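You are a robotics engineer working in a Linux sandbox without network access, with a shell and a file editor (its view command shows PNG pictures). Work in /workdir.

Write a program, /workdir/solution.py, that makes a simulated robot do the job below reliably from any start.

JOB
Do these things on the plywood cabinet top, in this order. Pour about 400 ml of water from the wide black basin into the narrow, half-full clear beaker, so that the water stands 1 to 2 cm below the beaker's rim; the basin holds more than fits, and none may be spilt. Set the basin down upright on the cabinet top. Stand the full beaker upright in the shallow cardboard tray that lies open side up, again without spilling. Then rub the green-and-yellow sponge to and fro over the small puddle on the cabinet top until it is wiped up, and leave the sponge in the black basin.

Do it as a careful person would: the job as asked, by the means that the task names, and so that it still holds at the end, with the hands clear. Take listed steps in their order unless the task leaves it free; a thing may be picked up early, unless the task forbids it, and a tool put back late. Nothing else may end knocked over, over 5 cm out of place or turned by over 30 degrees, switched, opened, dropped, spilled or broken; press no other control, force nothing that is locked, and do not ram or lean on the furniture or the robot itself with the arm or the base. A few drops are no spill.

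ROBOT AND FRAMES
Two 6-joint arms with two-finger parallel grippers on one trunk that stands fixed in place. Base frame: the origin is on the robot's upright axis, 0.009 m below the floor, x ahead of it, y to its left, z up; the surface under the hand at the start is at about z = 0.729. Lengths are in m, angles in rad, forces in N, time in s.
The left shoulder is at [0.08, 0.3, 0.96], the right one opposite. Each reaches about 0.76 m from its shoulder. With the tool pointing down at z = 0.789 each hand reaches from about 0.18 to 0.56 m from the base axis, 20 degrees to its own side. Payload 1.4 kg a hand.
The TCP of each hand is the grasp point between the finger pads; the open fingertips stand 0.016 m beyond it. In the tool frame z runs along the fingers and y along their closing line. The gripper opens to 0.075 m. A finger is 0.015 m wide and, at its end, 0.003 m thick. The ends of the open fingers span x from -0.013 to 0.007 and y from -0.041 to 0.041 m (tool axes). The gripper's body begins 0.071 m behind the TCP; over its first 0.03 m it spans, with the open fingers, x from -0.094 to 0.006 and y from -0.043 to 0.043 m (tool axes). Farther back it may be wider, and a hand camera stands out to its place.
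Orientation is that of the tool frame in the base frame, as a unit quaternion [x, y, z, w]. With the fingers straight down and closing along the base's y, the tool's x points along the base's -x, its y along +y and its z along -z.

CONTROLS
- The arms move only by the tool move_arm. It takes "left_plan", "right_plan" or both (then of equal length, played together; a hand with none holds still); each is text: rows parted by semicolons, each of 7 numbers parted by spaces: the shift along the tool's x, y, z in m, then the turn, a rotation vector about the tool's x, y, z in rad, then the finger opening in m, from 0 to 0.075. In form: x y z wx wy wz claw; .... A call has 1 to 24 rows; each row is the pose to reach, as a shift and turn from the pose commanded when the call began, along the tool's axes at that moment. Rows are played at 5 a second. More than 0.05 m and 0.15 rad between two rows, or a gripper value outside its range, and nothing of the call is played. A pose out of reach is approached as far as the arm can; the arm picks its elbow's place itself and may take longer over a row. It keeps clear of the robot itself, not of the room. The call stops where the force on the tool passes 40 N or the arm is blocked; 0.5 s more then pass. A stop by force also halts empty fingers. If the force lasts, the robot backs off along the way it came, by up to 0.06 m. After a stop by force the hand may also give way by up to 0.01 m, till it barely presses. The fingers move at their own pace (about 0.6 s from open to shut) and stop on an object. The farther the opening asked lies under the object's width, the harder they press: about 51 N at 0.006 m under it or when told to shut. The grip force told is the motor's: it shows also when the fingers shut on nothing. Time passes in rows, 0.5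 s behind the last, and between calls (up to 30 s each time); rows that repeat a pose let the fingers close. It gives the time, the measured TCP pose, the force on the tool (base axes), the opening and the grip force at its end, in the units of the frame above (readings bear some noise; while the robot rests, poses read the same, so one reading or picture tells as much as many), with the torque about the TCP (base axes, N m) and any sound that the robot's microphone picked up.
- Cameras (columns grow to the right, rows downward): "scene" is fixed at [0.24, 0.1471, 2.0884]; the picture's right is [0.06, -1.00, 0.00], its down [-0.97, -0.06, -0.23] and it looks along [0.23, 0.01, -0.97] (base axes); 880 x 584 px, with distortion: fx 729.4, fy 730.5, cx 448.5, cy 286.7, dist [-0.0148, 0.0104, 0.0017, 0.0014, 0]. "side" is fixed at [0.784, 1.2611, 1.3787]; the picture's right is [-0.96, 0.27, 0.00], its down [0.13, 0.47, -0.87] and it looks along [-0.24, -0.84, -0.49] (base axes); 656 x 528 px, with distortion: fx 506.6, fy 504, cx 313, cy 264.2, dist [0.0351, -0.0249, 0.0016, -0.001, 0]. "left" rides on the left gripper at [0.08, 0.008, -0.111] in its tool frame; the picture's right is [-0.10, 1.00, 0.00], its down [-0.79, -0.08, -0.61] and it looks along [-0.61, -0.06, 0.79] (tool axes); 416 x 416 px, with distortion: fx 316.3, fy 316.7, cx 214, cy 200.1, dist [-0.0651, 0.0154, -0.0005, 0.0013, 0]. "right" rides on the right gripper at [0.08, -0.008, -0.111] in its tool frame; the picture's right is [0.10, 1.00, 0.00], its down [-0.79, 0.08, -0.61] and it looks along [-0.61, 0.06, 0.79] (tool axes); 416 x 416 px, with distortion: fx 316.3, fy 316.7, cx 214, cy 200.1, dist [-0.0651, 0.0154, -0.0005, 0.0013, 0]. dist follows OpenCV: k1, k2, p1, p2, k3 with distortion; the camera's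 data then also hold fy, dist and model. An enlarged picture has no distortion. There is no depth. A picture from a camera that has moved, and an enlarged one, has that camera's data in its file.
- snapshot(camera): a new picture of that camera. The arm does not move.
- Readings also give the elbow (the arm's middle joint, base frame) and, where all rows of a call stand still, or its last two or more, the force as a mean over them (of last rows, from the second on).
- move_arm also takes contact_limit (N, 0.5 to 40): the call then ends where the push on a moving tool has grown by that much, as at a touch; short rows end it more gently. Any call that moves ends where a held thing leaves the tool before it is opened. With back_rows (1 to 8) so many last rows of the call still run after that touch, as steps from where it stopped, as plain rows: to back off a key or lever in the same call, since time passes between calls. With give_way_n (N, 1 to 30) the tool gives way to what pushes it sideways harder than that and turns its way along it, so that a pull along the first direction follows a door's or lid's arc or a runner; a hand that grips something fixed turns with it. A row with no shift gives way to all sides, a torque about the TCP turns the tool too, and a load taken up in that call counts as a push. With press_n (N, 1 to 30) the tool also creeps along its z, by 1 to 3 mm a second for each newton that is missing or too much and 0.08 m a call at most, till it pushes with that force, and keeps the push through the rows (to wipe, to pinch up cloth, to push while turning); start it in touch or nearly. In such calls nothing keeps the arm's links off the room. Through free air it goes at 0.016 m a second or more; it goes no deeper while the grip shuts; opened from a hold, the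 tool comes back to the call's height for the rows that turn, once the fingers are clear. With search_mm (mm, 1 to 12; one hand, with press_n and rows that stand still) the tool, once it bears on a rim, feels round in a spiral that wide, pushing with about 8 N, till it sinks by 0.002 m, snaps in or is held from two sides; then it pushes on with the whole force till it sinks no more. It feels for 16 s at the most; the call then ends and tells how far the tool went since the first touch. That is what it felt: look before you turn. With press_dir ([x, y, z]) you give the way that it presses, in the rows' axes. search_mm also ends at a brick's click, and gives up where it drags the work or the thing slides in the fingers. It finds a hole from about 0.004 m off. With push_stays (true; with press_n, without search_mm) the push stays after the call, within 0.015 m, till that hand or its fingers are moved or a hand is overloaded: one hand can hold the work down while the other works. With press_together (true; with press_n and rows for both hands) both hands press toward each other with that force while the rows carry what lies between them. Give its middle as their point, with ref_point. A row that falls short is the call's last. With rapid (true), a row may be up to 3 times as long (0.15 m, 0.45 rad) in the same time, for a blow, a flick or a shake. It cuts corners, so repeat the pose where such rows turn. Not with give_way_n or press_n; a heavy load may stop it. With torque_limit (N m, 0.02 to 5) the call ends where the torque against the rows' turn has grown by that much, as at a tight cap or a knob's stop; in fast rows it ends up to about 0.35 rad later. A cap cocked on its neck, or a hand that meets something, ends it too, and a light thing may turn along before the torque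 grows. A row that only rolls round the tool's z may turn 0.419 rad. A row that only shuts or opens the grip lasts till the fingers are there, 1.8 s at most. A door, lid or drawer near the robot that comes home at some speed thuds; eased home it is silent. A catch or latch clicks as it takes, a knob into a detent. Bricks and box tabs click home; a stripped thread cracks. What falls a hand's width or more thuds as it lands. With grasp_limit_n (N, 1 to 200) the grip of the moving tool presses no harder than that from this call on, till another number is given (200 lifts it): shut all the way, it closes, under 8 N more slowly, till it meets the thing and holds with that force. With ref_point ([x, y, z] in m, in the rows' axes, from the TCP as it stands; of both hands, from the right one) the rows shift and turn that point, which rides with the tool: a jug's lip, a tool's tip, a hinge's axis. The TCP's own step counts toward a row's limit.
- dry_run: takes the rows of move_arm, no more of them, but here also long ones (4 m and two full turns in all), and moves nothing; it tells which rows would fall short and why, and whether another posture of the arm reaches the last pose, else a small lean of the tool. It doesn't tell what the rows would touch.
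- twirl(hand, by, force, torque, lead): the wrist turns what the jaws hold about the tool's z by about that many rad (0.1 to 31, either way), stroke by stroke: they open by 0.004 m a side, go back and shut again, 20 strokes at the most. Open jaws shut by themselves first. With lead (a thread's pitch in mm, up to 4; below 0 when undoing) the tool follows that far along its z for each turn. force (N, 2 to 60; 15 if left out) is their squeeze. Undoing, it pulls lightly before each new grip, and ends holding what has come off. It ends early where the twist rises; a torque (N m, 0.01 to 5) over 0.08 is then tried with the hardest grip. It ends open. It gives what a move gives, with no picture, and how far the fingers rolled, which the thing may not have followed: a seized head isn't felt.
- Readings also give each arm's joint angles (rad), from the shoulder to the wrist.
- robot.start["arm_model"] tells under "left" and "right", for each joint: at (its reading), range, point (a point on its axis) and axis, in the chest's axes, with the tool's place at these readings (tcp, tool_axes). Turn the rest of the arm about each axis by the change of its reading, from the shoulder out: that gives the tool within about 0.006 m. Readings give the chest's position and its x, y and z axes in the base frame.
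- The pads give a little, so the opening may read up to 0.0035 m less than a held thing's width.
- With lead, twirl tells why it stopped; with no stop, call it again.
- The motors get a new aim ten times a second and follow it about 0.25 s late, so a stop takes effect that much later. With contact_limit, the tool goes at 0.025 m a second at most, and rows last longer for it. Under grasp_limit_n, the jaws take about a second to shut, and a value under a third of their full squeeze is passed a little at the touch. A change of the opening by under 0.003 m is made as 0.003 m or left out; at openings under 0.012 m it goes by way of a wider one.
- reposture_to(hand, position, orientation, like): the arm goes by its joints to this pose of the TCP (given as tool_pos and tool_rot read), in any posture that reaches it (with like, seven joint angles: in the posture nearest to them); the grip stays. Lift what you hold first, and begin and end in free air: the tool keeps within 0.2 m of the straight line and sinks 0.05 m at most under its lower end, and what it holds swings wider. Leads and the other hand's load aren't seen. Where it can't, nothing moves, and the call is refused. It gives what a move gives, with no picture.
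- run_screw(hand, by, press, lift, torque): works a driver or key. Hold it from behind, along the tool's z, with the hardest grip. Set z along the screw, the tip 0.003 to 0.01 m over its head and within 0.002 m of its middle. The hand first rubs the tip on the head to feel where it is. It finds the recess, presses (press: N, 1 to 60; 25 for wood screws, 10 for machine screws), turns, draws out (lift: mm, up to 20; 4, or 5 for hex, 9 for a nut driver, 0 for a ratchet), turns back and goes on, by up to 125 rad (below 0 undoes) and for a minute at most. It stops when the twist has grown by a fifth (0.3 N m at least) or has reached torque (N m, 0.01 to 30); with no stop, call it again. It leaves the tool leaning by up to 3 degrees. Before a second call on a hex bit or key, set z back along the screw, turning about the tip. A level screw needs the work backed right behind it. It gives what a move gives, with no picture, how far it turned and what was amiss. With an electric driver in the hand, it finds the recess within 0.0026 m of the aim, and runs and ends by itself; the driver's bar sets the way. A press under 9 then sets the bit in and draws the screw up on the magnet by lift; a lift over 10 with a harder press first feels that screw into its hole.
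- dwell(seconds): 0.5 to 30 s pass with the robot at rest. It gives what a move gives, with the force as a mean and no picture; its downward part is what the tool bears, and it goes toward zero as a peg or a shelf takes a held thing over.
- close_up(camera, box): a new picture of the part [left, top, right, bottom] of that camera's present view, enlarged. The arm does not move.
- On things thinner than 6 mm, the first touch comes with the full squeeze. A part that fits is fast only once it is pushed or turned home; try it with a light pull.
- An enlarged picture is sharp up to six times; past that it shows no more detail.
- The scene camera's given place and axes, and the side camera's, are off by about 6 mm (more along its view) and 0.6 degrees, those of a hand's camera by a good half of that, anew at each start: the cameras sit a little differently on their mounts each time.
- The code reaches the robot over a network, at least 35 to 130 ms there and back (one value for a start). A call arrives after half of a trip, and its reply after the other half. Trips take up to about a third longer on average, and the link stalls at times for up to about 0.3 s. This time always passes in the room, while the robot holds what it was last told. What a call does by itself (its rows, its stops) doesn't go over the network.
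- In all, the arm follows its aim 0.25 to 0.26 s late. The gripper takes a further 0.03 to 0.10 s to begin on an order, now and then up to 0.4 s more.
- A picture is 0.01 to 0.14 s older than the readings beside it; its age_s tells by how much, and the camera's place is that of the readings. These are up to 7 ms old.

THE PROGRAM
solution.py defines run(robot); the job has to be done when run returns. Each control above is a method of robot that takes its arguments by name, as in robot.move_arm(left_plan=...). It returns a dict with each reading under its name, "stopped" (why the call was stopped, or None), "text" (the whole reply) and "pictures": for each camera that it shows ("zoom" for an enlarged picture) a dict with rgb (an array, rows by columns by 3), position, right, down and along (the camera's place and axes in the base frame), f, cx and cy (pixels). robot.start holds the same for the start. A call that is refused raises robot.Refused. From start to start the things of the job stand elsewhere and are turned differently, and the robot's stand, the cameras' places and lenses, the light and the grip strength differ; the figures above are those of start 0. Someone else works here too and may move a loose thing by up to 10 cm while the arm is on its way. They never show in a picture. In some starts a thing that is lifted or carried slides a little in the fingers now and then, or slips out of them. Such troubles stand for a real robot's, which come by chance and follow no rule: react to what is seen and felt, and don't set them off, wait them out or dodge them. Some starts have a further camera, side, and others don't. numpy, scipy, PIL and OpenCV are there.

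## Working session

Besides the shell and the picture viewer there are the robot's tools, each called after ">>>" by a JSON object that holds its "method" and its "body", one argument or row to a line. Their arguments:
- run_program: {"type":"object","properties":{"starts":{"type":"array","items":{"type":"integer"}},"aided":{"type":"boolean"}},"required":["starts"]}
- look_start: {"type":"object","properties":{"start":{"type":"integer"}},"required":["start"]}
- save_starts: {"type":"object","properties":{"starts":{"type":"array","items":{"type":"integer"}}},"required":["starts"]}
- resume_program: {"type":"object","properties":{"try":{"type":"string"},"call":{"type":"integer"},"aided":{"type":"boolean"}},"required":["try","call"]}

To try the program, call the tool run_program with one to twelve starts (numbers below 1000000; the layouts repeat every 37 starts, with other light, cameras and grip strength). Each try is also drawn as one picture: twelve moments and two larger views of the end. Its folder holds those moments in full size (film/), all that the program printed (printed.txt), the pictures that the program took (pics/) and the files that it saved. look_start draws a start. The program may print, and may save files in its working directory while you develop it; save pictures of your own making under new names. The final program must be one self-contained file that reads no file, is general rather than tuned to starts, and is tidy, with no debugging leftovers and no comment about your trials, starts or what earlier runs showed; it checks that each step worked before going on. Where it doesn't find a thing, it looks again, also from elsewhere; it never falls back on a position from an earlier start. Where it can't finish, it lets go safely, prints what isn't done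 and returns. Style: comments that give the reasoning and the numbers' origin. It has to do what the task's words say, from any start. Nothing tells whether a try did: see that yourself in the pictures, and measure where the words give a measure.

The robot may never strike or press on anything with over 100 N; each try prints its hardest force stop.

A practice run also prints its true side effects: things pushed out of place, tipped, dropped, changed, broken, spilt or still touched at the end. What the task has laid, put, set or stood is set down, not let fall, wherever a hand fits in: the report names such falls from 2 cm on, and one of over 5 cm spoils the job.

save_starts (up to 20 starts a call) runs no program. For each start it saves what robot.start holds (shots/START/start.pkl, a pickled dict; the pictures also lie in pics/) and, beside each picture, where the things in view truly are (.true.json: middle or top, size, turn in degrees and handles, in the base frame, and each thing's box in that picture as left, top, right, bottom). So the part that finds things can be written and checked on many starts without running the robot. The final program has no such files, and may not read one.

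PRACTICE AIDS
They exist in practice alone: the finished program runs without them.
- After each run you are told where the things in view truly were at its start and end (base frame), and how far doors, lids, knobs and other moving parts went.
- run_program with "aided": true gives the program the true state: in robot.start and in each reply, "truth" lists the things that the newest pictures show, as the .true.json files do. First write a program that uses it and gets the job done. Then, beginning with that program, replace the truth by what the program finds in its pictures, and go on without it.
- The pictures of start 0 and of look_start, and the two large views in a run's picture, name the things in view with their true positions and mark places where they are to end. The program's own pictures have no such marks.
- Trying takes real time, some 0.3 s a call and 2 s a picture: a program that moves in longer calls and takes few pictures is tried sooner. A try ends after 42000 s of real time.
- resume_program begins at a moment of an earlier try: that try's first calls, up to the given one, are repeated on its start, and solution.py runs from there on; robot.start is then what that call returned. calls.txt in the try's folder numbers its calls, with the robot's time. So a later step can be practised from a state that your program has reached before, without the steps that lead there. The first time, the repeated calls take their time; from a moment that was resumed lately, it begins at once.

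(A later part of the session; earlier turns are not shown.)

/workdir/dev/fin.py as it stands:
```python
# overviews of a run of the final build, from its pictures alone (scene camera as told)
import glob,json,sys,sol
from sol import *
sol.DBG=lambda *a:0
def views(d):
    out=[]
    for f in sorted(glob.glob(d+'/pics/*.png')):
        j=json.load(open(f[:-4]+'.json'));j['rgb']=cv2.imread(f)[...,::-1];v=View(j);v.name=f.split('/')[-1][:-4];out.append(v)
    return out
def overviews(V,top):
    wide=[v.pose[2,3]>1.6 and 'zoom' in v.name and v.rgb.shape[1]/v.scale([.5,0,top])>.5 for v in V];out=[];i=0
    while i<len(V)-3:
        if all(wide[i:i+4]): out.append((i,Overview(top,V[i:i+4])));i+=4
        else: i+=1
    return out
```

>>> {"method": "run_program", "body": {
  "starts": [593,634,675,716]
}}

```text
start 593: the program ran to its end; ended at 268 s after 196 calls; force stops 0; side effects: none; picture: runs/029_start593/film.png
truly, at the start (base frame, m): black plastic basin middle [0.701, 0.21, 0.772], turned -9.0 degrees; milky plastic beaker middle [0.537, 0.01, 0.789], turned 119.0 degrees; plywood cabinet top top [0.728, 0.264, 0.719], turned -88.0 degrees; hollow top [0.577, -0.27, 0.723], turned 87.0 degrees; sponge middle [0.466, 0.211, 0.735]; far end wall middle [0.419, -0.262, 0.74], turned to 89.2 degrees (shut 90.0, open 0.0); near left corner tab middle [0.361, 0.296, 0.729], turned to 0.0 degrees (shut 92.0, open 0.0); far left corner tab middle [0.411, -0.364, 0.737], turned to 89.2 degrees (shut 92.0, open 0.0); near left corner tab middle [0.362, 0.293, 0.724], turned to -0.0 degrees (shut 92.0, open 0.0); near left corner tab middle [0.36, 0.293, 0.722], turned to -0.0 degrees (shut 92.0, open 0.0); near left corner tab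 middle [0.357, 0.297, 0.72], turned to 0.0 degrees (shut 92.0, open 0.0); near end wall middle [0.347, 0.421, 0.73], turned to -8.5 degrees (shut 90.0, open 0.0); left side wall middle [0.527, 0.308, 0.73], turned to -8.5 degrees (shut 90.0, open 0.0); far right corner tab middle [0.422, -0.159, 0.741], turned to 89.2 degrees (shut 92.0, open 0.0); near end wall middle [0.347, 0.418, 0.724], turned to 0.0 degrees (shut 90.0, open 0.0); near end wall middle [0.348, 0.419, 0.722], turned to 0.0 degrees (shut 90.0, open 0.0)
truly, at the end (base frame, m): black plastic basin middle [0.702, 0.211, 0.772], turned -10.0 degrees; milky plastic beaker middle [0.617, -0.271, 0.793], turned 102.0 degrees; plywood cabinet top top [0.728, 0.264, 0.719], turned -88.0 degrees; sponge middle [0.71, 0.21, 0.739]; near right corner tab middle [0.339, 0.547, 0.729], turned to 0.0 degrees (shut 92.0, open 0.0); near right corner tab middle [0.338, 0.544, 0.724], turned to -0.0 degrees (shut 92.0, open 0.0); near right corner tab middle [0.338, 0.548, 0.72], turned to 0.0 degrees (shut 92.0, open 0.0); near left corner tab middle [0.33, 0.631, 0.739], turned to 0.0 degrees (shut 92.0, open 0.0); near left corner tab middle [0.321, 0.639, 0.733], turned to -0.0 degrees (shut 92.0, open 0.0); near end wall middle [0.347, 0.421, 0.73], turned to -8.5 degrees (shut 90.0, open 0.0); near end wall middle [0.347, 0.418, 0.724], turned to 0.0 degrees (shut 90.0, open 0.0); near end wall middle [0.323, 0.756, 0.735], turned to -0.0 degrees (shut 90.0, open 0.0); near end wall middle [0.326, 0.761, 0.74], turned to -6.2 degrees (shut 90.0, open 0.0); near left corner tab middle [0.361, 0.296, 0.729], turned to 0.0 degrees (shut 92.0, open 0.0); near left corner tab middle [0.357, 0.297, 0.72], turned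 to 0.0 degrees (shut 92.0, open 0.0); near left corner tab middle [0.362, 0.293, 0.724], turned to -0.0 degrees (shut 92.0, open 0.0)
truly, parts that move: far end wall turns from 90 (shut) to 0 (open) degrees: 89.2 at the start, 89.2 to 89.2 on the way, 89.2 at the end; near left corner tab turns from 92 (shut) to 0 (open) degrees: 0 at the start, 0 to 0 on the way, 0 at the end; far left corner tab turns from 92 (shut) to 0 (open) degrees: 89.2 at the start, 89.2 to 89.2 on the way, 89.2 at the end; near left corner tab turns from 92 (shut) to 0 (open) degrees: -0 at the start, -0 to -0 on the way, -0 at the end; near left corner tab turns from 92 (shut) to 0 (open) degrees: -0 at the start, -0 to -0 on the way, -0 at the end; near left corner tab turns from 92 (shut) to 0 (open) degrees: 0 at the start, 0 to 0 on the way, 0 at the end; near end wall turns from 90 (shut) to 0 (open) degrees: -8.5 at the start, -8.5 to -8.5 on the way, -8.5 at the end; left side wall turns from 90 (shut) to 0 (open) degrees: -8.5 at the start, -8.5 to 82.4 on the way, 82.4 at the end
All steps are done; the water stands 15 mm below the rim.

start 634: the program ran to its end; ended at 264 s after 191 calls; force stops 0; side effects: none; picture: runs/029_start634/film.png
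truly, at the start (base frame, m): black plastic basin middle [0.673, 0.13, 0.78], turned -99.0 degrees; milky plastic beaker middle [0.457, -0.045, 0.797], turned -128.0 degrees; plywood cabinet top top [0.696, 0.206, 0.727], turned -96.0 degrees; hollow top [0.426, -0.295, 0.73], turned 95.0 degrees; sponge middle [0.523, 0.16, 0.743]; upturned empty lid middle [0.426, -0.295, 0.729], turned 95.0 degrees; near left corner tab middle [0.336, 0.285, 0.737], turned to 0.0 degrees (shut 92.0, open 0.0); near left corner tab middle [0.337, 0.283, 0.732], turned to -0.0 degrees (shut 92.0, open 0.0); near left corner tab middle [0.335, 0.283, 0.73], turned to -0.0 degrees (shut 92.0, open 0.0); near left corner tab middle [0.332, 0.287, 0.728], turned to 0.0 degrees (shut 92.0, open 0.0); left side wall middle [0.435, -0.41, 0.747], turned to 82.4 degrees (shut 90.0, open 0.0); left side wall middle [0.502, 0.276, 0.738], turned to -8.5 degrees (shut 90.0, open 0.0); right side wall middle [0.416, -0.179, 0.746], turned to 82.4 degrees (shut 90.0, open 0.0); far end wall middle [0.268, -0.307, 0.745], turned to 89.2 degrees (shut 90.0, open 0.0); left side wall middle [0.503, 0.275, 0.732], turned to -0.0 degrees (shut 90.0, open 0.0); left side wall middle [0.498, 0.276, 0.728], turned to -0.0 degrees (shut 90.0, open 0.0)
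truly, at the end (base frame, m): black plastic basin middle [0.667, 0.133, 0.78], turned -98.0 degrees; milky plastic beaker middle [0.502, -0.255, 0.801], turned -153.0 degrees; plywood cabinet top top [0.696, 0.206, 0.727], turned -96.0 degrees; hollow top [0.426, -0.295, 0.731], turned 95.0 degrees; sponge middle [0.674, 0.133, 0.747]; near right corner tab middle [0.347, 0.537, 0.737], turned to 0.0 degrees (shut 92.0, open 0.0); near right corner tab middle [0.345, 0.535, 0.732], turned to -0.0 degrees (shut 92.0, open 0.0); near right corner tab middle [0.346, 0.538, 0.728], turned to 0.0 degrees (shut 92.0, open 0.0); near left corner tab middle [0.349, 0.622, 0.747], turned to 0.0 degrees (shut 92.0, open 0.0); near left corner tab middle [0.348, 0.617, 0.743], turned to -0.0 degrees (shut 92.0, open 0.0); near end wall middle [0.339, 0.411, 0.738], turned to -8.5 degrees (shut 90.0, open 0.0); near left corner tab middle [0.344, 0.621, 0.739], turned to -0.0 degrees (shut 92.0, open 0.0); near left corner tab middle [0.341, 0.631, 0.741], turned to -0.0 degrees (shut 92.0, open 0.0); near end wall middle [0.338, 0.409, 0.732], turned to 0.0 degrees (shut 90.0, open 0.0); near end wall middle [0.336, 0.413, 0.728], turned to 0.0 degrees (shut 90.0, open 0.0); near end wall middle [0.339, 0.409, 0.73], turned to 0.0 degrees (shut 90.0, open 0.0)
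truly, parts that move: near left corner tab turns from 92 (shut) to 0 (open) degrees: 0 at the start, 0 to 0 on the way, 0 at the end; near left corner tab turns from 92 (shut) to 0 (open) degrees: -0 at the start, -0 to -0 on the way, -0 at the end; near left corner tab turns from 92 (shut) to 0 (open) degrees: -0 at the start, -0 to -0 on the way, -0 at the end; near left corner tab turns from 92 (shut) to 0 (open) degrees: 0 at the start, 0 to 0 on the way, 0 at the end; left side wall turns from 90 (shut) to 0 (open) degrees: 82.4 at the start, 82.4 to 82.4 on the way, 82.4 at the end; left side wall turns from 90 (shut) to 0 (open) degrees: -8.5 at the start, -8.5 to -8.5 on the way, -8.5 at the end; right side wall turns from 90 (shut) to 0 (open) degrees: 82.4 at the start, 82.4 to 89.5 on the way, 89.5 at the end; far end wall turns from 90 (shut) to 0 (open) degrees: 89.2 at the start, -46 to 89.2 on the way, 89.2 at the end
All steps are done; the water stands 16 mm below the rim.

start 675: the program ran to its end; ended at 267 s after 194 calls; force stops 0; side effects: none; picture: runs/029_start675/film.png
truly, at the start (base frame, m): black plastic basin middle [0.655, 0.234, 0.771], turned -95.0 degrees; milky plastic beaker middle [0.547, 0.022, 0.788], turned 75.0 degrees; plywood cabinet top top [0.726, 0.307, 0.718], turned -86.0 degrees; hollow top [0.528, -0.236, 0.721], turned 86.0 degrees; sponge middle [0.408, 0.25, 0.734]; far left corner tab middle [0.36, -0.326, 0.736], turned to 89.2 degrees (shut 92.0, open 0.0); far end wall middle [0.37, -0.224, 0.736], turned to 89.2 degrees (shut 90.0, open 0.0); near left corner tab middle [0.357, 0.324, 0.728], turned to 0.0 degrees (shut 92.0, open 0.0); near left corner tab middle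 [0.359, 0.322, 0.723], turned to -0.0 degrees (shut 92.0, open 0.0); near left corner tab middle [0.357, 0.322, 0.721], turned to -0.0 degrees (shut 92.0, open 0.0); near left corner tab middle [0.354, 0.325, 0.719], turned to 0.0 degrees (shut 92.0, open 0.0); left side wall middle [0.519, -0.351, 0.737], turned to 82.4 degrees (shut 90.0, open 0.0); left side wall middle [0.523, 0.343, 0.728], turned to -8.5 degrees (shut 90.0, open 0.0); left side wall middle [0.524, 0.342, 0.723], turned to -0.0 degrees (shut 90.0, open 0.0); left side wall middle [0.523, 0.339, 0.721], turned to -0.0 degrees (shut 90.0, open 0.0); left side wall middle [0.519, 0.342, 0.719], turned to -0.0 degrees (shut 90.0, open 0.0)
truly, at the end (base frame, m): black plastic basin middle [0.652, 0.235, 0.771], turned -93.0 degrees; milky plastic beaker middle [0.605, -0.213, 0.792], turned 63.0 degrees; plywood cabinet top top [0.726, 0.307, 0.718], turned -86.0 degrees; hollow top [0.528, -0.236, 0.721], turned 86.0 degrees; sponge middle [0.659, 0.232, 0.738]; near right corner tab middle [0.326, 0.574, 0.728], turned to 0.0 degrees (shut 92.0, open 0.0); near end wall middle [0.339, 0.448, 0.728], turned to -8.5 degrees (shut 90.0, open 0.0); near end wall middle [0.339, 0.446, 0.723], turned to 0.0 degrees (shut 90.0, open 0.0); near end wall middle [0.336, 0.45, 0.719], turned to 0.0 degrees (shut 90.0, open 0.0); near left corner tab middle [0.314, 0.658, 0.738], turned to 0.0 degrees (shut 92.0, open 0.0); near left corner tab middle [0.313, 0.653, 0.734], turned to -0.0 degrees (shut 92.0, open 0.0); far left corner tab middle [0.36, -0.326, 0.736], turned to 89.2 degrees (shut 92.0, open 0.0); near left corner tab middle [0.357, 0.324, 0.728], turned to 0.0 degrees (shut 92.0, open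 0.0); near left corner tab middle [0.354, 0.325, 0.719], turned to 0.0 degrees (shut 92.0, open 0.0); near left corner tab middle [0.357, 0.322, 0.721], turned to -0.0 degrees (shut 92.0, open 0.0); near end wall middle [0.301, 0.782, 0.734], turned to -0.0 degrees (shut 90.0, open 0.0)
truly, parts that move: far left corner tab turns from 92 (shut) to 0 (open) degrees: 89.2 at the start, -46 to 89.2 on the way, 89.2 at the end; far end wall turns from 90 (shut) to 0 (open) degrees: 89.2 at the start, -46 to 89.2 on the way, 89.2 at the end; near left corner tab turns from 92 (shut) to 0 (open) degrees: 0 at the start, 0 to 0 on the way, 0 at the end; near left corner tab turns from 92 (shut) to 0 (open) degrees: -0 at the start, -0 to -0 on the way, -0 at the end; near left corner tab turns from 92 (shut) to 0 (open) degrees: -0 at the start, -0 to -0 on the way, -0 at the end; near left corner tab turns from 92 (shut) to 0 (open) degrees: 0 at the start, 0 to 0 on the way, 0 at the end; left side wall turns from 90 (shut) to 0 (open) degrees: 82.4 at the start, 82.4 to 82.4 on the way, 82.4 at the end; left side wall turns from 90 (shut) to 0 (open) degrees: -8.5 at the start, -8.5 to -8.5 on the way, -8.5 at the end
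All steps are done; the water stands 16 mm below the rim.

start 716: the program ran to its end; ended at 264 s after 202 calls; force stops 0; side effects: none; picture: runs/029_start716/film.png
truly, at the start (base frame, m): black plastic basin middle [0.696, -0.006, 0.777], turned -109.0 degrees; milky plastic beaker middle [0.516, -0.105, 0.793], turned -97.0 degrees; plywood cabinet top top [0.746, 0.129, 0.723], turned -97.0 degrees; hollow top [0.505, -0.38, 0.727], turned 87.0 degrees; sponge middle [0.498, 0.142, 0.74]; far right corner tab middle [0.35, -0.268, 0.745], turned to 89.2 degrees (shut 92.0, open 0.0); near end wall middle [0.392, 0.34, 0.734], turned to -8.5 degrees (shut 90.0, open 0.0); near end wall middle [0.392, 0.338, 0.729], turned to 0.0 degrees (shut 90.0, open 0.0); near end wall middle [0.392, 0.338, 0.727], turned to 0.0 degrees (shut 90.0, open 0.0); far end wall middle [0.347, -0.371, 0.743], turned to 89.2 degrees (shut 90.0, open 0.0); near end wall middle [0.39, 0.342, 0.724], turned to 0.0 degrees (shut 90.0, open 0.0); near left corner tab middle [0.387, 0.214, 0.734], turned to 0.0 degrees (shut 92.0, open 0.0); near left corner tab middle [0.388, 0.212, 0.729], turned to -0.0 degrees (shut 92.0, open 0.0); near left corner tab middle [0.386, 0.212, 0.727], turned to -0.0 degrees (shut 92.0, open 0.0); near left corner tab middle [0.384, 0.216, 0.724], turned to 0.0 degrees (shut 92.0, open 0.0); right side wall middle [0.512, -0.264, 0.746], turned to 82.4 degrees (shut 90.0, open 0.0)
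truly, at the end (base frame, m): black plastic basin middle [0.686, 0.0, 0.777], turned -98.0 degrees; milky plastic beaker middle [0.583, -0.358, 0.797], turned -128.0 degrees; plywood cabinet top top [0.746, 0.129, 0.723], turned -97.0 degrees; hollow top [0.505, -0.38, 0.727], turned 87.0 degrees; sponge middle [0.693, -0.003, 0.744]; far left corner tab middle [0.338, -0.473, 0.744], turned to 89.2 degrees (shut 92.0, open 0.0); near left corner tab middle [0.407, 0.551, 0.744], turned to 0.0 degrees (shut 92.0, open 0.0); near left corner tab middle [0.406, 0.546, 0.74], turned to -0.0 degrees (shut 92.0, open 0.0); near left corner tab middle [0.399, 0.559, 0.738], turned to -0.0 degrees (shut 92.0, open 0.0); near left corner tab middle [0.402, 0.55, 0.735], turned to -0.0 degrees (shut 92.0, open 0.0); far end wall middle [0.347, -0.371, 0.744], turned to 89.2 degrees (shut 90.0, open 0.0); near right corner tab middle [0.403, 0.466, 0.734], turned to 0.0 degrees (shut 92.0, open 0.0); near end wall middle [0.392, 0.34, 0.734], turned to -8.5 degrees (shut 90.0, open 0.0); near end wall middle [0.418, 0.675, 0.74], turned to -0.0 degrees (shut 90.0, open 0.0); near end wall middle [0.392, 0.338, 0.729], turned to 0.0 degrees (shut 90.0, open 0.0); near end wall middle [0.422, 0.679, 0.744], turned to -6.2 degrees (shut 90.0, open 0.0)
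truly, parts that move: far right corner tab turns from 92 (shut) to 0 (open) degrees: 89.2 at the start, 89.2 to 89.2 on the way, 89.2 at the end; near end wall turns from 90 (shut) to 0 (open) degrees: -8.5 at the start, -8.5 to -8.5 on the way, -8.5 at the end; near end wall turns from 90 (shut) to 0 (open) degrees: 0 at the start, 0 to 0 on the way, 0 at the end; near end wall turns from 90 (shut) to 0 (open) degrees: 0 at the start, 0 to 0 on the way, 0 at the end; far end wall turns from 90 (shut) to 0 (open) degrees: 89.2 at the start, -46 to 89.2 on the way, 89.2 at the end; near end wall turns from 90 (shut) to 0 (open) degrees: 0 at the start, 0 to 0 on the way, 0 at the end; near left corner tab turns from 92 (shut) to 0 (open) degrees: 0 at the start, 0 to 0 on the way, 0 at the end; near left corner tab turns from 92 (shut) to 0 (open) degrees: -0 at the start, -0 to -0 on the way, -0 at the end
All steps are done; the water stands 15 mm below the rim.
```

```bash
cd /workdir; cmp solution.py dev/final_v2.py && echo same; wc -l solution.py; ls; ls tries 2>/dev/null | tail -20; cat dev/chk.py
```

```text
same
1737 solution.py
dev
pics
runs
shots
solution.py
start0
# chk.py RUN : for each try of the final build, the top before and at the end, and the beaker's last level picture
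from fin import *
import re,os
rows=[]
for d in sorted(glob.glob(f'../runs/{sys.argv[1]}_*'),key=lambda d:int(d.split('start')[1])):
    s=d.split('start')[1]
    if s in sys.argv[2:]: continue
    V=views(d);O=overviews(V,.72);a,z=O[1][1],O[-1][1];b=spot_beaker(a,.07)[0]
    g=Grid(b+[-.17,-.36],b+[.28,.32],.002)
    ims=[np.uint8(255*(o.flatten(g,.72)[0]/255)**2)[::-1,::-1,::-1] for o in (a,z)]
    # last picture of the beaker by the watching hand
    L=[i for i in range(O[1][0],O[2][0]) if V[i].pose[2,3]<1.6 and V[i-1].pose[2,3]<1.6];v=V[L[-1]]
    place=pose([*b,.72]);piv=pose(.135*UP);best=[]
    def moved(ch):
        T=np.tile(np.eye(4),(len(ch),1,1));T[:,:3,:3]=Rotation.from_rotvec(np.c_[ch[:,:2],0*ch[:,0]]).as_matrix();T[:,:3,3]=ch[:,2:5];return place@piv@T@inv(piv)
    def score(ch):
        T=moved(ch).transpose(0,2,1);w=ring(.0523,.12,72)+ch[:,5,None,None]*UP
        return np.mean([e.support(l@T[:,:3,:3]+T[:,3:,:3]) for l in [w,w,ring(.056,.14,72),ring(.053,.14,72)]],0)-(ch[:,5]>.013)-.05*(ch[:,:2]**2).sum(1)/.07**2
    E={z:Edges(v,apply(place,.14*UP),z) for z in (.004,.003,.002,.0012,.0007)}
    for first,z0 in itertools.product((.004,.003,.002),(-.012,0,.012)):
      ch=np.array([0,0,0,0,z0,0])
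      for size,reach in ((first,1),(.0012,.5),(.0007,.25)):
        e=E[size];ch,sup=search(score,ch,reach*np.array([.08,.08,.025,.025,.02,.015]),16)
      if ch[5]<.016: best.append((sup,moved(ch[None])[0]))
    place,sup=fit_rim(e,BEAKER,max(best,key=RATING)[1],[.002]*3);lv,c=fit_level(e,place,.1)
    print(s,'below rim %.1f mm'%(140-lv*1e3),round(float(sup),2),round(float(c),2))
    im=v.rgb[...,::-1].copy()
    for h,col in ((.13,(0,0,255)),(.12,(255,0,0))):
        for p in v.project(apply(place,ring(BEAKER.inner(h),h,24))): cv2.circle(im,tuple(np.int32(p*16).tolist()),24,col,-1,cv2.LINE_AA,4)
    m=v.project(apply(place,.13*UP));r=int(.068*v.scale(apply(place,.13*UP)))
    im=cv2.resize(cv2.getRectSubPix(im,(2*r,2*r),m.tolist()),(ims[0].shape[0],)*2,interpolation=cv2.INTER_AREA)
    row=np.hstack(ims+[im]);cv2.putText(row,s,(4,20),0,.7,(0,0,255),2);rows.append(cv2.resize(row,(905,225)))
rows+=[rows[0]*0]*(len(rows)%2)
cv2.imwrite('/tmp/v.png',np.vstack([np.hstack(rows[i:i+2]) for i in range(0,len(rows),2)]))
```

>>> {"method": "run_program", "body": {
  "starts": [757,798]
}}

```text
start 757: the program ran to its end; ended at 267 s after 188 calls; force stops 0; side effects: none; picture: runs/030_start757/film.png
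truly, at the start (base frame, m): black plastic basin middle [0.629, 0.172, 0.78], turned -174.0 degrees; milky plastic beaker middle [0.467, 0.039, 0.797], turned -85.0 degrees; plywood cabinet top top [0.643, 0.315, 0.727], turned -85.0 degrees; hollow top [0.57, -0.196, 0.731], turned 118.0 degrees; sponge middle [0.451, 0.265, 0.743]; far end wall middle [0.43, -0.27, 0.747], turned to 89.2 degrees (shut 90.0, open 0.0); left side wall middle [0.44, 0.347, 0.737], turned to -8.5 degrees (shut 90.0, open 0.0); left side wall middle [0.441, 0.346, 0.732], turned to -0.0 degrees (shut 90.0, open 0.0); left side wall middle [0.44, 0.343, 0.73], turned to -0.0 degrees (shut 90.0, open 0.0); far left corner tab middle [0.476, -0.362, 0.747], turned to 89.2 degrees (shut 92.0, open 0.0); far right corner tab middle [0.38, -0.18, 0.747], turned to 89.2 degrees (shut 92.0, open 0.0); near left corner tab middle [0.275, 0.325, 0.737], turned to 0.0 degrees (shut 92.0, open 0.0); near left corner tab middle [0.276, 0.323, 0.732], turned to -0.0 degrees (shut 92.0, open 0.0); flat tray blank middle [0.421, 0.473, 0.734], turned 98.0 degrees; far left corner tab middle [0.6, 0.374, 0.746], turned to -46.0 degrees (shut 92.0, open 0.0); upturned empty lid middle [0.57, -0.196, 0.73], turned 118.0 degrees
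truly, at the end (base frame, m): black plastic basin middle [0.632, 0.173, 0.78], turned -172.0 degrees; milky plastic beaker middle [0.574, -0.192, 0.801], turned -116.0 degrees; plywood cabinet top top [0.643, 0.315, 0.727], turned -85.0 degrees; sponge middle [0.632, 0.169, 0.747]; near end wall middle [0.254, 0.449, 0.737], turned to -8.5 degrees (shut 90.0, open 0.0); near right corner tab middle [0.239, 0.574, 0.737], turned to 0.0 degrees (shut 92.0, open 0.0); near right corner tab middle [0.237, 0.572, 0.732], turned to -0.0 degrees (shut 92.0, open 0.0); near end wall middle [0.254, 0.447, 0.732], turned to 0.0 degrees (shut 90.0, open 0.0); near end wall middle [0.254, 0.447, 0.73], turned to 0.0 degrees (shut 90.0, open 0.0); near end wall middle [0.251, 0.45, 0.728], turned to 0.0 degrees (shut 90.0, open 0.0); near right corner tab middle [0.238, 0.576, 0.728], turned to 0.0 degrees (shut 92.0, open 0.0); near left corner tab middle [0.225, 0.658, 0.747], turned to 0.0 degrees (shut 92.0, open 0.0); near left corner tab middle [0.225, 0.654, 0.743], turned to -0.0 degrees (shut 92.0, open 0.0); near left corner tab middle [0.216, 0.665, 0.741], turned to -0.0 degrees (shut 92.0, open 0.0); near left corner tab middle [0.214, 0.662, 0.737], turned to 0.0 degrees (shut 92.0, open 0.0); near left corner tab middle [0.213, 0.661, 0.73], turned to 0.0 degrees (shut 92.0, open 0.0)
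truly, parts that move: far end wall turns from 90 (shut) to 0 (open) degrees: 89.2 at the start, -46 to 89.2 on the way, -46 at the end; left side wall turns from 90 (shut) to 0 (open) degrees: -8.5 at the start, -8.5 to -8.5 on the way, -8.5 at the end; left side wall turns from 90 (shut) to 0 (open) degrees: -0 at the start, -0 to -0 on the way, -0 at the end; left side wall turns from 90 (shut) to 0 (open) degrees: -0 at the start, -0 to -0 on the way, -0 at the end; far left corner tab turns from 92 (shut) to 0 (open) degrees: 89.2 at the start, 89.2 to 89.2 on the way, 89.2 at the end; far right corner tab turns from 92 (shut) to 0 (open) degrees: 89.2 at the start, 89.2 to 89.2 on the way, 89.2 at the end; near left corner tab turns from 92 (shut) to 0 (open) degrees: 0 at the start, 0 to 0 on the way, 0 at the end; near left corner tab turns from 92 (shut) to 0 (open) degrees: -0 at the start, -0 to -0 on the way, -0 at the end
All steps are done; the water stands 17 mm below the rim.

start 798: the program ran to its end; ended at 260 s after 196 calls; force stops 0; side effects: none; picture: runs/030_start798/film.png
truly, at the start (base frame, m): black plastic basin middle [0.577, 0.189, 0.782], turned 34.0 degrees; milky plastic beaker middle [0.459, 0.004, 0.799], turned -92.0 degrees; plywood cabinet top top [0.667, 0.257, 0.729], turned -92.0 degrees; hollow top [0.402, -0.226, 0.732], turned 167.0 degrees; sponge middle [0.396, 0.217, 0.745]; far end wall middle [0.368, -0.381, 0.748], turned to 89.2 degrees (shut 90.0, open 0.0); left side wall middle [0.469, 0.313, 0.739], turned to -8.5 degrees (shut 90.0, open 0.0); left side wall middle [0.47, 0.313, 0.734], turned to -0.0 degrees (shut 90.0, open 0.0); left side wall middle [0.468, 0.309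, 0.732], turned to -0.0 degrees (shut 90.0, open 0.0); upturned empty lid middle [0.402, -0.226, 0.731], turned 167.0 degrees; near left corner tab middle [0.302, 0.311, 0.739], turned to 0.0 degrees (shut 92.0, open 0.0); far left corner tab middle [0.468, -0.406, 0.749], turned to 89.2 degrees (shut 92.0, open 0.0); left side wall middle [0.516, -0.252, 0.749], turned to 82.4 degrees (shut 90.0, open 0.0); right side wall middle [0.289, -0.201, 0.747], turned to 82.4 degrees (shut 90.0, open 0.0); flat tray blank middle [0.466, 0.441, 0.736], turned 91.0 degrees; near end wall middle [0.296, 0.437, 0.739], turned to -8.5 degrees (shut 90.0, open 0.0)
truly, at the end (base frame, m): black plastic basin middle [0.583, 0.19, 0.782], turned 34.0 degrees; milky plastic beaker middle [0.446, -0.158, 0.802], turned -111.0 degrees; plywood cabinet top top [0.667, 0.257, 0.729], turned -92.0 degrees; hollow top [0.402, -0.226, 0.732], turned 167.0 degrees; sponge middle [0.585, 0.188, 0.749]; near right corner tab middle [0.296, 0.563, 0.739], turned to 0.0 degrees (shut 92.0, open 0.0); near right corner tab middle [0.295, 0.561, 0.734], turned to -0.0 degrees (shut 92.0, open 0.0); near end wall middle [0.296, 0.437, 0.739], turned to -8.5 degrees (shut 90.0, open 0.0); near right corner tab middle [0.295, 0.565, 0.73], turned to 0.0 degrees (shut 92.0, open 0.0); near end wall middle [0.296, 0.434, 0.734], turned to 0.0 degrees (shut 90.0, open 0.0); near end wall middle [0.294, 0.438, 0.73], turned to 0.0 degrees (shut 90.0, open 0.0); near left corner tab middle [0.293, 0.648, 0.749], turned to 0.0 degrees (shut 92.0, open 0.0); near left corner tab middle [0.292, 0.643, 0.745], turned to -0.0 degrees (shut 92.0, open 0.0); near left corner tab middle [0.284, 0.656, 0.743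], turned to -0.0 degrees (shut 92.0, open 0.0); far end wall middle [0.368, -0.381, 0.748], turned to 89.2 degrees (shut 90.0, open 0.0); near left corner tab middle [0.302, 0.311, 0.739], turned to 0.0 degrees (shut 92.0, open 0.0)
truly, parts that move: far end wall turns from 90 (shut) to 0 (open) degrees: 89.2 at the start, -46 to 89.2 on the way, 89.2 at the end; left side wall turns from 90 (shut) to 0 (open) degrees: -8.5 at the start, -8.5 to -8.5 on the way, -8.5 at the end; left side wall turns from 90 (shut) to 0 (open) degrees: -0 at the start, -0 to -0 on the way, -0 at the end; left side wall turns from 90 (shut) to 0 (open) degrees: -0 at the start, -0 to -0 on the way, -0 at the end; near left corner tab turns from 92 (shut) to 0 (open) degrees: 0 at the start, 0 to 89.2 on the way, 89.2 at the end; far left corner tab turns from 92 (shut) to 0 (open) degrees: 89.2 at the start, -46 to 89.2 on the way, -46 at the end; left side wall turns from 90 (shut) to 0 (open) degrees: 82.4 at the start, 82.4 to 82.4 on the way, 82.4 at the end; right side wall turns from 90 (shut) to 0 (open) degrees: 82.4 at the start, 82.4 to 89.5 on the way, 89.5 at the end
All steps are done; the water stands 14 mm below the rim.
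```

>>> {"method": "run_program", "body": {
  "starts": [839,880]
}}

```text
start 839: the program ran to its end; ended at 273 s after 199 calls; force stops 0; side effects: none; picture: runs/031_start839/film.png
truly, at the start (base frame, m): black plastic basin middle [0.66, 0.221, 0.77], turned 168.0 degrees; milky plastic beaker middle [0.538, -0.004, 0.787], turned 12.0 degrees; plywood cabinet top top [0.695, 0.291, 0.717], turned -84.0 degrees; hollow top [0.591, -0.258, 0.721], turned -89.0 degrees; sponge middle [0.444, 0.217, 0.733]; near end wall middle [0.432, -0.261, 0.737], turned to 89.2 degrees (shut 90.0, open 0.0); near right corner tab middle [0.432, -0.364, 0.735], turned to 89.2 degrees (shut 92.0, open 0.0); near left corner tab middle [0.327, 0.294, 0.727], turned to 0.0 degrees (shut 92.0, open 0.0); near left corner tab middle [0.328, 0.291, 0.722], turned to -0.0 degrees (shut 92.0, open 0.0); left side wall middle [0.491, 0.319, 0.727], turned to -8.5 degrees (shut 90.0, open 0.0); left side wall middle [0.492, 0.318, 0.722], turned to -0.0 degrees (shut 90.0, open 0.0); left side wall middle [0.491, 0.315, 0.72], turned to -0.0 degrees (shut 90.0, open 0.0); left side wall middle [0.488, 0.318, 0.718], turned to -0.0 degrees (shut 90.0, open 0.0); near left corner tab middle [0.428, -0.158, 0.739], turned to 89.2 degrees (shut 92.0, open 0.0); near end wall middle [0.303, 0.417, 0.727], turned to -8.5 degrees (shut 90.0, open 0.0); near end wall middle [0.303, 0.415, 0.722], turned to 0.0 degrees (shut 90.0, open 0.0)
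truly, at the end (base frame, m): black plastic basin middle [0.666, 0.223, 0.77], turned 173.0 degrees; milky plastic beaker middle [0.634, -0.252, 0.791], turned -25.0 degrees; plywood cabinet top top [0.695, 0.291, 0.717], turned -84.0 degrees; hollow top [0.591, -0.258, 0.721], turned -89.0 degrees; sponge middle [0.673, 0.219, 0.737]; near right corner tab middle [0.286, 0.542, 0.727], turned to 0.0 degrees (shut 92.0, open 0.0); near right corner tab middle [0.285, 0.54, 0.722], turned to -0.0 degrees (shut 92.0, open 0.0); near right corner tab middle [0.285, 0.544, 0.718], turned to 0.0 degrees (shut 92.0, open 0.0); near left corner tab middle [0.271, 0.626, 0.737], turned to 0.0 degrees (shut 92.0, open 0.0); near left corner tab middle [0.271, 0.621, 0.733], turned to -0.0 degrees (shut 92.0, open 0.0); near end wall middle [0.303, 0.417, 0.727], turned to -8.5 degrees (shut 90.0, open 0.0); near left corner tab middle [0.261, 0.633, 0.731], turned to -0.0 degrees (shut 92.0, open 0.0); near end wall middle [0.303, 0.415, 0.722], turned to 0.0 degrees (shut 90.0, open 0.0); near end wall middle [0.301, 0.418, 0.718], turned to 0.0 degrees (shut 90.0, open 0.0); right side wall middle [0.45, 0.571, 0.727], turned to -8.5 degrees (shut 90.0, open 0.0); right side wall middle [0.448, 0.57, 0.722], turned to -0.0 degrees (shut 90.0, open 0.0)
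truly, parts that move: near end wall turns from 90 (shut) to 0 (open) degrees: 89.2 at the start, 89.2 to 89.2 on the way, 89.2 at the end; near right corner tab turns from 92 (shut) to 0 (open) degrees: 89.2 at the start, 0 to 89.2 on the way, 89.2 at the end; near left corner tab turns from 92 (shut) to 0 (open) degrees: 0 at the start, 0 to 0 on the way, 0 at the end; near left corner tab turns from 92 (shut) to 0 (open) degrees: -0 at the start, -0 to -0 on the way, -0 at the end; left side wall turns from 90 (shut) to 0 (open) degrees: -8.5 at the start, -8.5 to -8.5 on the way, -8.5 at the end; left side wall turns from 90 (shut) to 0 (open) degrees: -0 at the start, -0 to -0 on the way, -0 at the end; left side wall turns from 90 (shut) to 0 (open) degrees: -0 at the start, -0 to -0 on the way, -0 at the end; left side wall turns from 90 (shut) to 0 (open) degrees: -0 at the start, -0 to -0 on the way, -0 at the end
All steps are done; the water stands 16 mm below the rim.

start 880: the program ran to its end; ended at 267 s after 193 calls; force stops 0; side effects: none; picture: runs/031_start880/film.png
truly, at the start (base frame, m): black plastic basin middle [0.616, 0.179, 0.766], turned -161.0 degrees; milky plastic beaker middle [0.479, -0.023, 0.783], turned -85.0 degrees; plywood cabinet top top [0.656, 0.253, 0.713], turned -85.0 degrees; hollow top [0.487, -0.285, 0.716], turned -78.0 degrees; sponge middle [0.347, 0.192, 0.729]; near end wall middle [0.332, -0.318, 0.731], turned to 89.2 degrees (shut 90.0, open 0.0); left side wall middle [0.452, 0.285, 0.723], turned to -8.5 degrees (shut 90.0, open 0.0); left side wall middle [0.453, 0.284, 0.718], turned to -0.0 degrees (shut 90.0, open 0.0); left side wall middle [0.452, 0.281, 0.716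], turned to -0.0 degrees (shut 90.0, open 0.0); upturned empty lid middle [0.487, -0.285, 0.715], turned -78.0 degrees; near right corner tab middle [0.351, -0.419, 0.731], turned to 89.2 degrees (shut 92.0, open 0.0); near left corner tab middle [0.287, 0.263, 0.723], turned to 0.0 degrees (shut 92.0, open 0.0); flat tray blank middle [0.434, 0.412, 0.721], turned 98.0 degrees; left side wall middle [0.462, -0.171, 0.732], turned to 82.4 degrees (shut 90.0, open 0.0); right side wall middle [0.511, -0.399, 0.733], turned to 82.4 degrees (shut 90.0, open 0.0); near end wall middle [0.266, 0.387, 0.723], turned to -8.5 degrees (shut 90.0, open 0.0)
truly, at the end (base frame, m): black plastic basin middle [0.625, 0.177, 0.766], turned -156.0 degrees; milky plastic beaker middle [0.556, -0.238, 0.787], turned -115.0 degrees; plywood cabinet top top [0.656, 0.253, 0.713], turned -85.0 degrees; hollow top [0.487, -0.285, 0.717], turned -78.0 degrees; sponge middle [0.619, 0.176, 0.733]; near right corner tab middle [0.251, 0.512, 0.723], turned to 0.0 degrees (shut 92.0, open 0.0); near left corner tab middle [0.237, 0.596, 0.733], turned to 0.0 degrees (shut 92.0, open 0.0); near right corner tab middle [0.25, 0.51, 0.718], turned to -0.0 degrees (shut 92.0, open 0.0); near right corner tab middle [0.25, 0.514, 0.714], turned to 0.0 degrees (shut 92.0, open 0.0); near left corner tab middle [0.228, 0.603, 0.727], turned to -0.0 degrees (shut 92.0, open 0.0); near end wall middle [0.266, 0.387, 0.723], turned to -8.5 degrees (shut 90.0, open 0.0); near end wall middle [0.266, 0.385, 0.718], turned to 0.0 degrees (shut 90.0, open 0.0); near end wall middle [0.263, 0.388, 0.714], turned to 0.0 degrees (shut 90.0, open 0.0); right side wall middle [0.415, 0.538, 0.723], turned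 to -8.5 degrees (shut 90.0, open 0.0); left side wall middle [0.411, 0.609, 0.733], turned to -6.2 degrees (shut 90.0, open 0.0); right side wall middle [0.414, 0.537, 0.718], turned to -0.0 degrees (shut 90.0, open 0.0)
truly, parts that move: near end wall turns from 90 (shut) to 0 (open) degrees: 89.2 at the start, 89.2 to 89.2 on the way, 89.2 at the end; left side wall turns from 90 (shut) to 0 (open) degrees: -8.5 at the start, -8.5 to -8.5 on the way, -8.5 at the end; left side wall turns from 90 (shut) to 0 (open) degrees: -0 at the start, -0 to -0 on the way, -0 at the end; left side wall turns from 90 (shut) to 0 (open) degrees: -0 at the start, -0 to -0 on the way, -0 at the end; near right corner tab turns from 92 (shut) to 0 (open) degrees: 89.2 at the start, 0 to 89.2 on the way, 89.2 at the end; near left corner tab turns from 92 (shut) to 0 (open) degrees: 0 at the start, 0 to 89.2 on the way, 89.2 at the end; left side wall turns from 90 (shut) to 0 (open) degrees: 82.4 at the start, 82.4 to 82.4 on the way, 82.4 at the end; right side wall turns from 90 (shut) to 0 (open) degrees: 82.4 at the start, -8.5 to 89.5 on the way, -8.5 at the end
All steps are done; the water stands 14 mm below the rim.
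```

View /workdir/runs/030_start798/film.png

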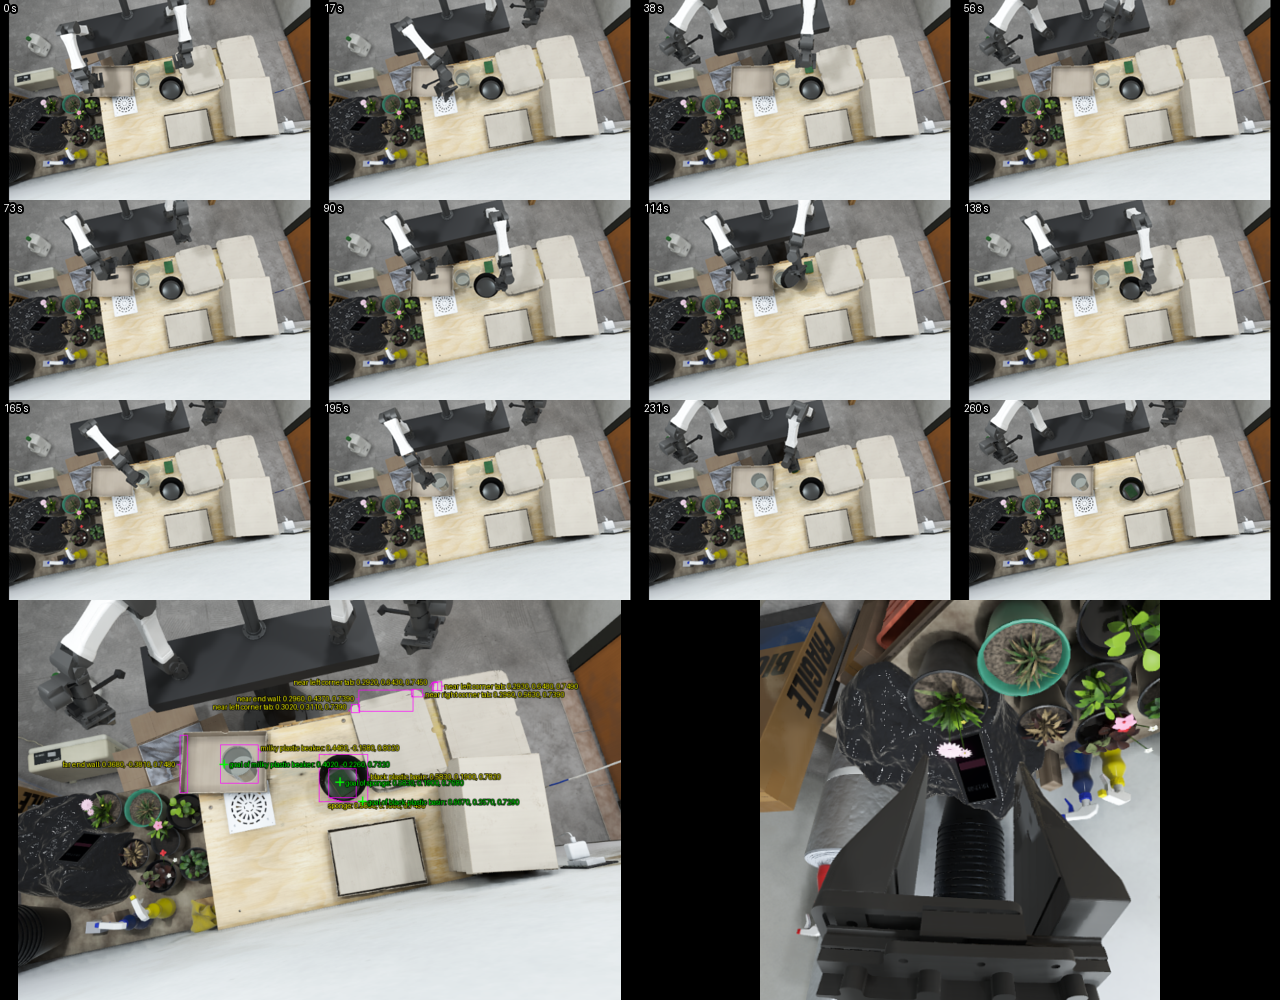

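```bash
cd /workdir/dev; ls ../runs | tail -12; for r in 028 029 030 031; do python3 chk.py $r && cp /tmp/v.png /tmp/v$r.png; done; python3 -c "
import cv2,numpy as np
cv2.imwrite('/tmp/va.png',np.vstack([cv2.imread('/tmp/v028.png'),cv2.imread('/tmp/v029.png')]))
cv2.imwrite('/tmp/vb.png',np.vstack([cv2.imread('/tmp/v030.png'),cv2.imread('/tmp/v031.png')]))"; for d in ../runs/02[89]_* ../runs/03[01]_*; do echo $d; cat $d/printed.txt; done
```

```text
027_start429
027_start470
028_start511
028_start552
029_start593
029_start634
029_start675
029_start716
030_start757
030_start798
031_start839
031_start880
511 below rim 13.7 mm 0.68 0.79
552 below rim 12.2 mm 0.7 0.68
593 below rim 14.5 mm 0.71 0.79
634 below rim 17.2 mm 0.73 0.64
675 below rim 16.0 mm 0.7 0.81
716 below rim 14.7 mm 0.71 0.79
757 below rim 17.2 mm 0.72 0.7
798 below rim 14.0 mm 0.75 0.69
839 below rim 16.2 mm 0.73 0.78
880 below rim 13.5 mm 0.73 0.79
../runs/028_start511
All steps are done; the water stands 14 mm below the rim.
../runs/028_start552
All steps are done; the water stands 12 mm below the rim.
../runs/029_start593
All steps are done; the water stands 15 mm below the rim.
../runs/029_start634
All steps are done; the water stands 16 mm below the rim.
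../runs/029_start675
All steps are done; the water stands 16 mm below the rim.
../runs/029_start716
All steps are done; the water stands 15 mm below the rim.
../runs/030_start757
All steps are done; the water stands 17 mm below the rim.
../runs/030_start798
All steps are done; the water stands 14 mm below the rim.
../runs/031_start839
All steps are done; the water stands 16 mm below the rim.
../runs/031_start880
All steps are done; the water stands 14 mm below the rim.
```

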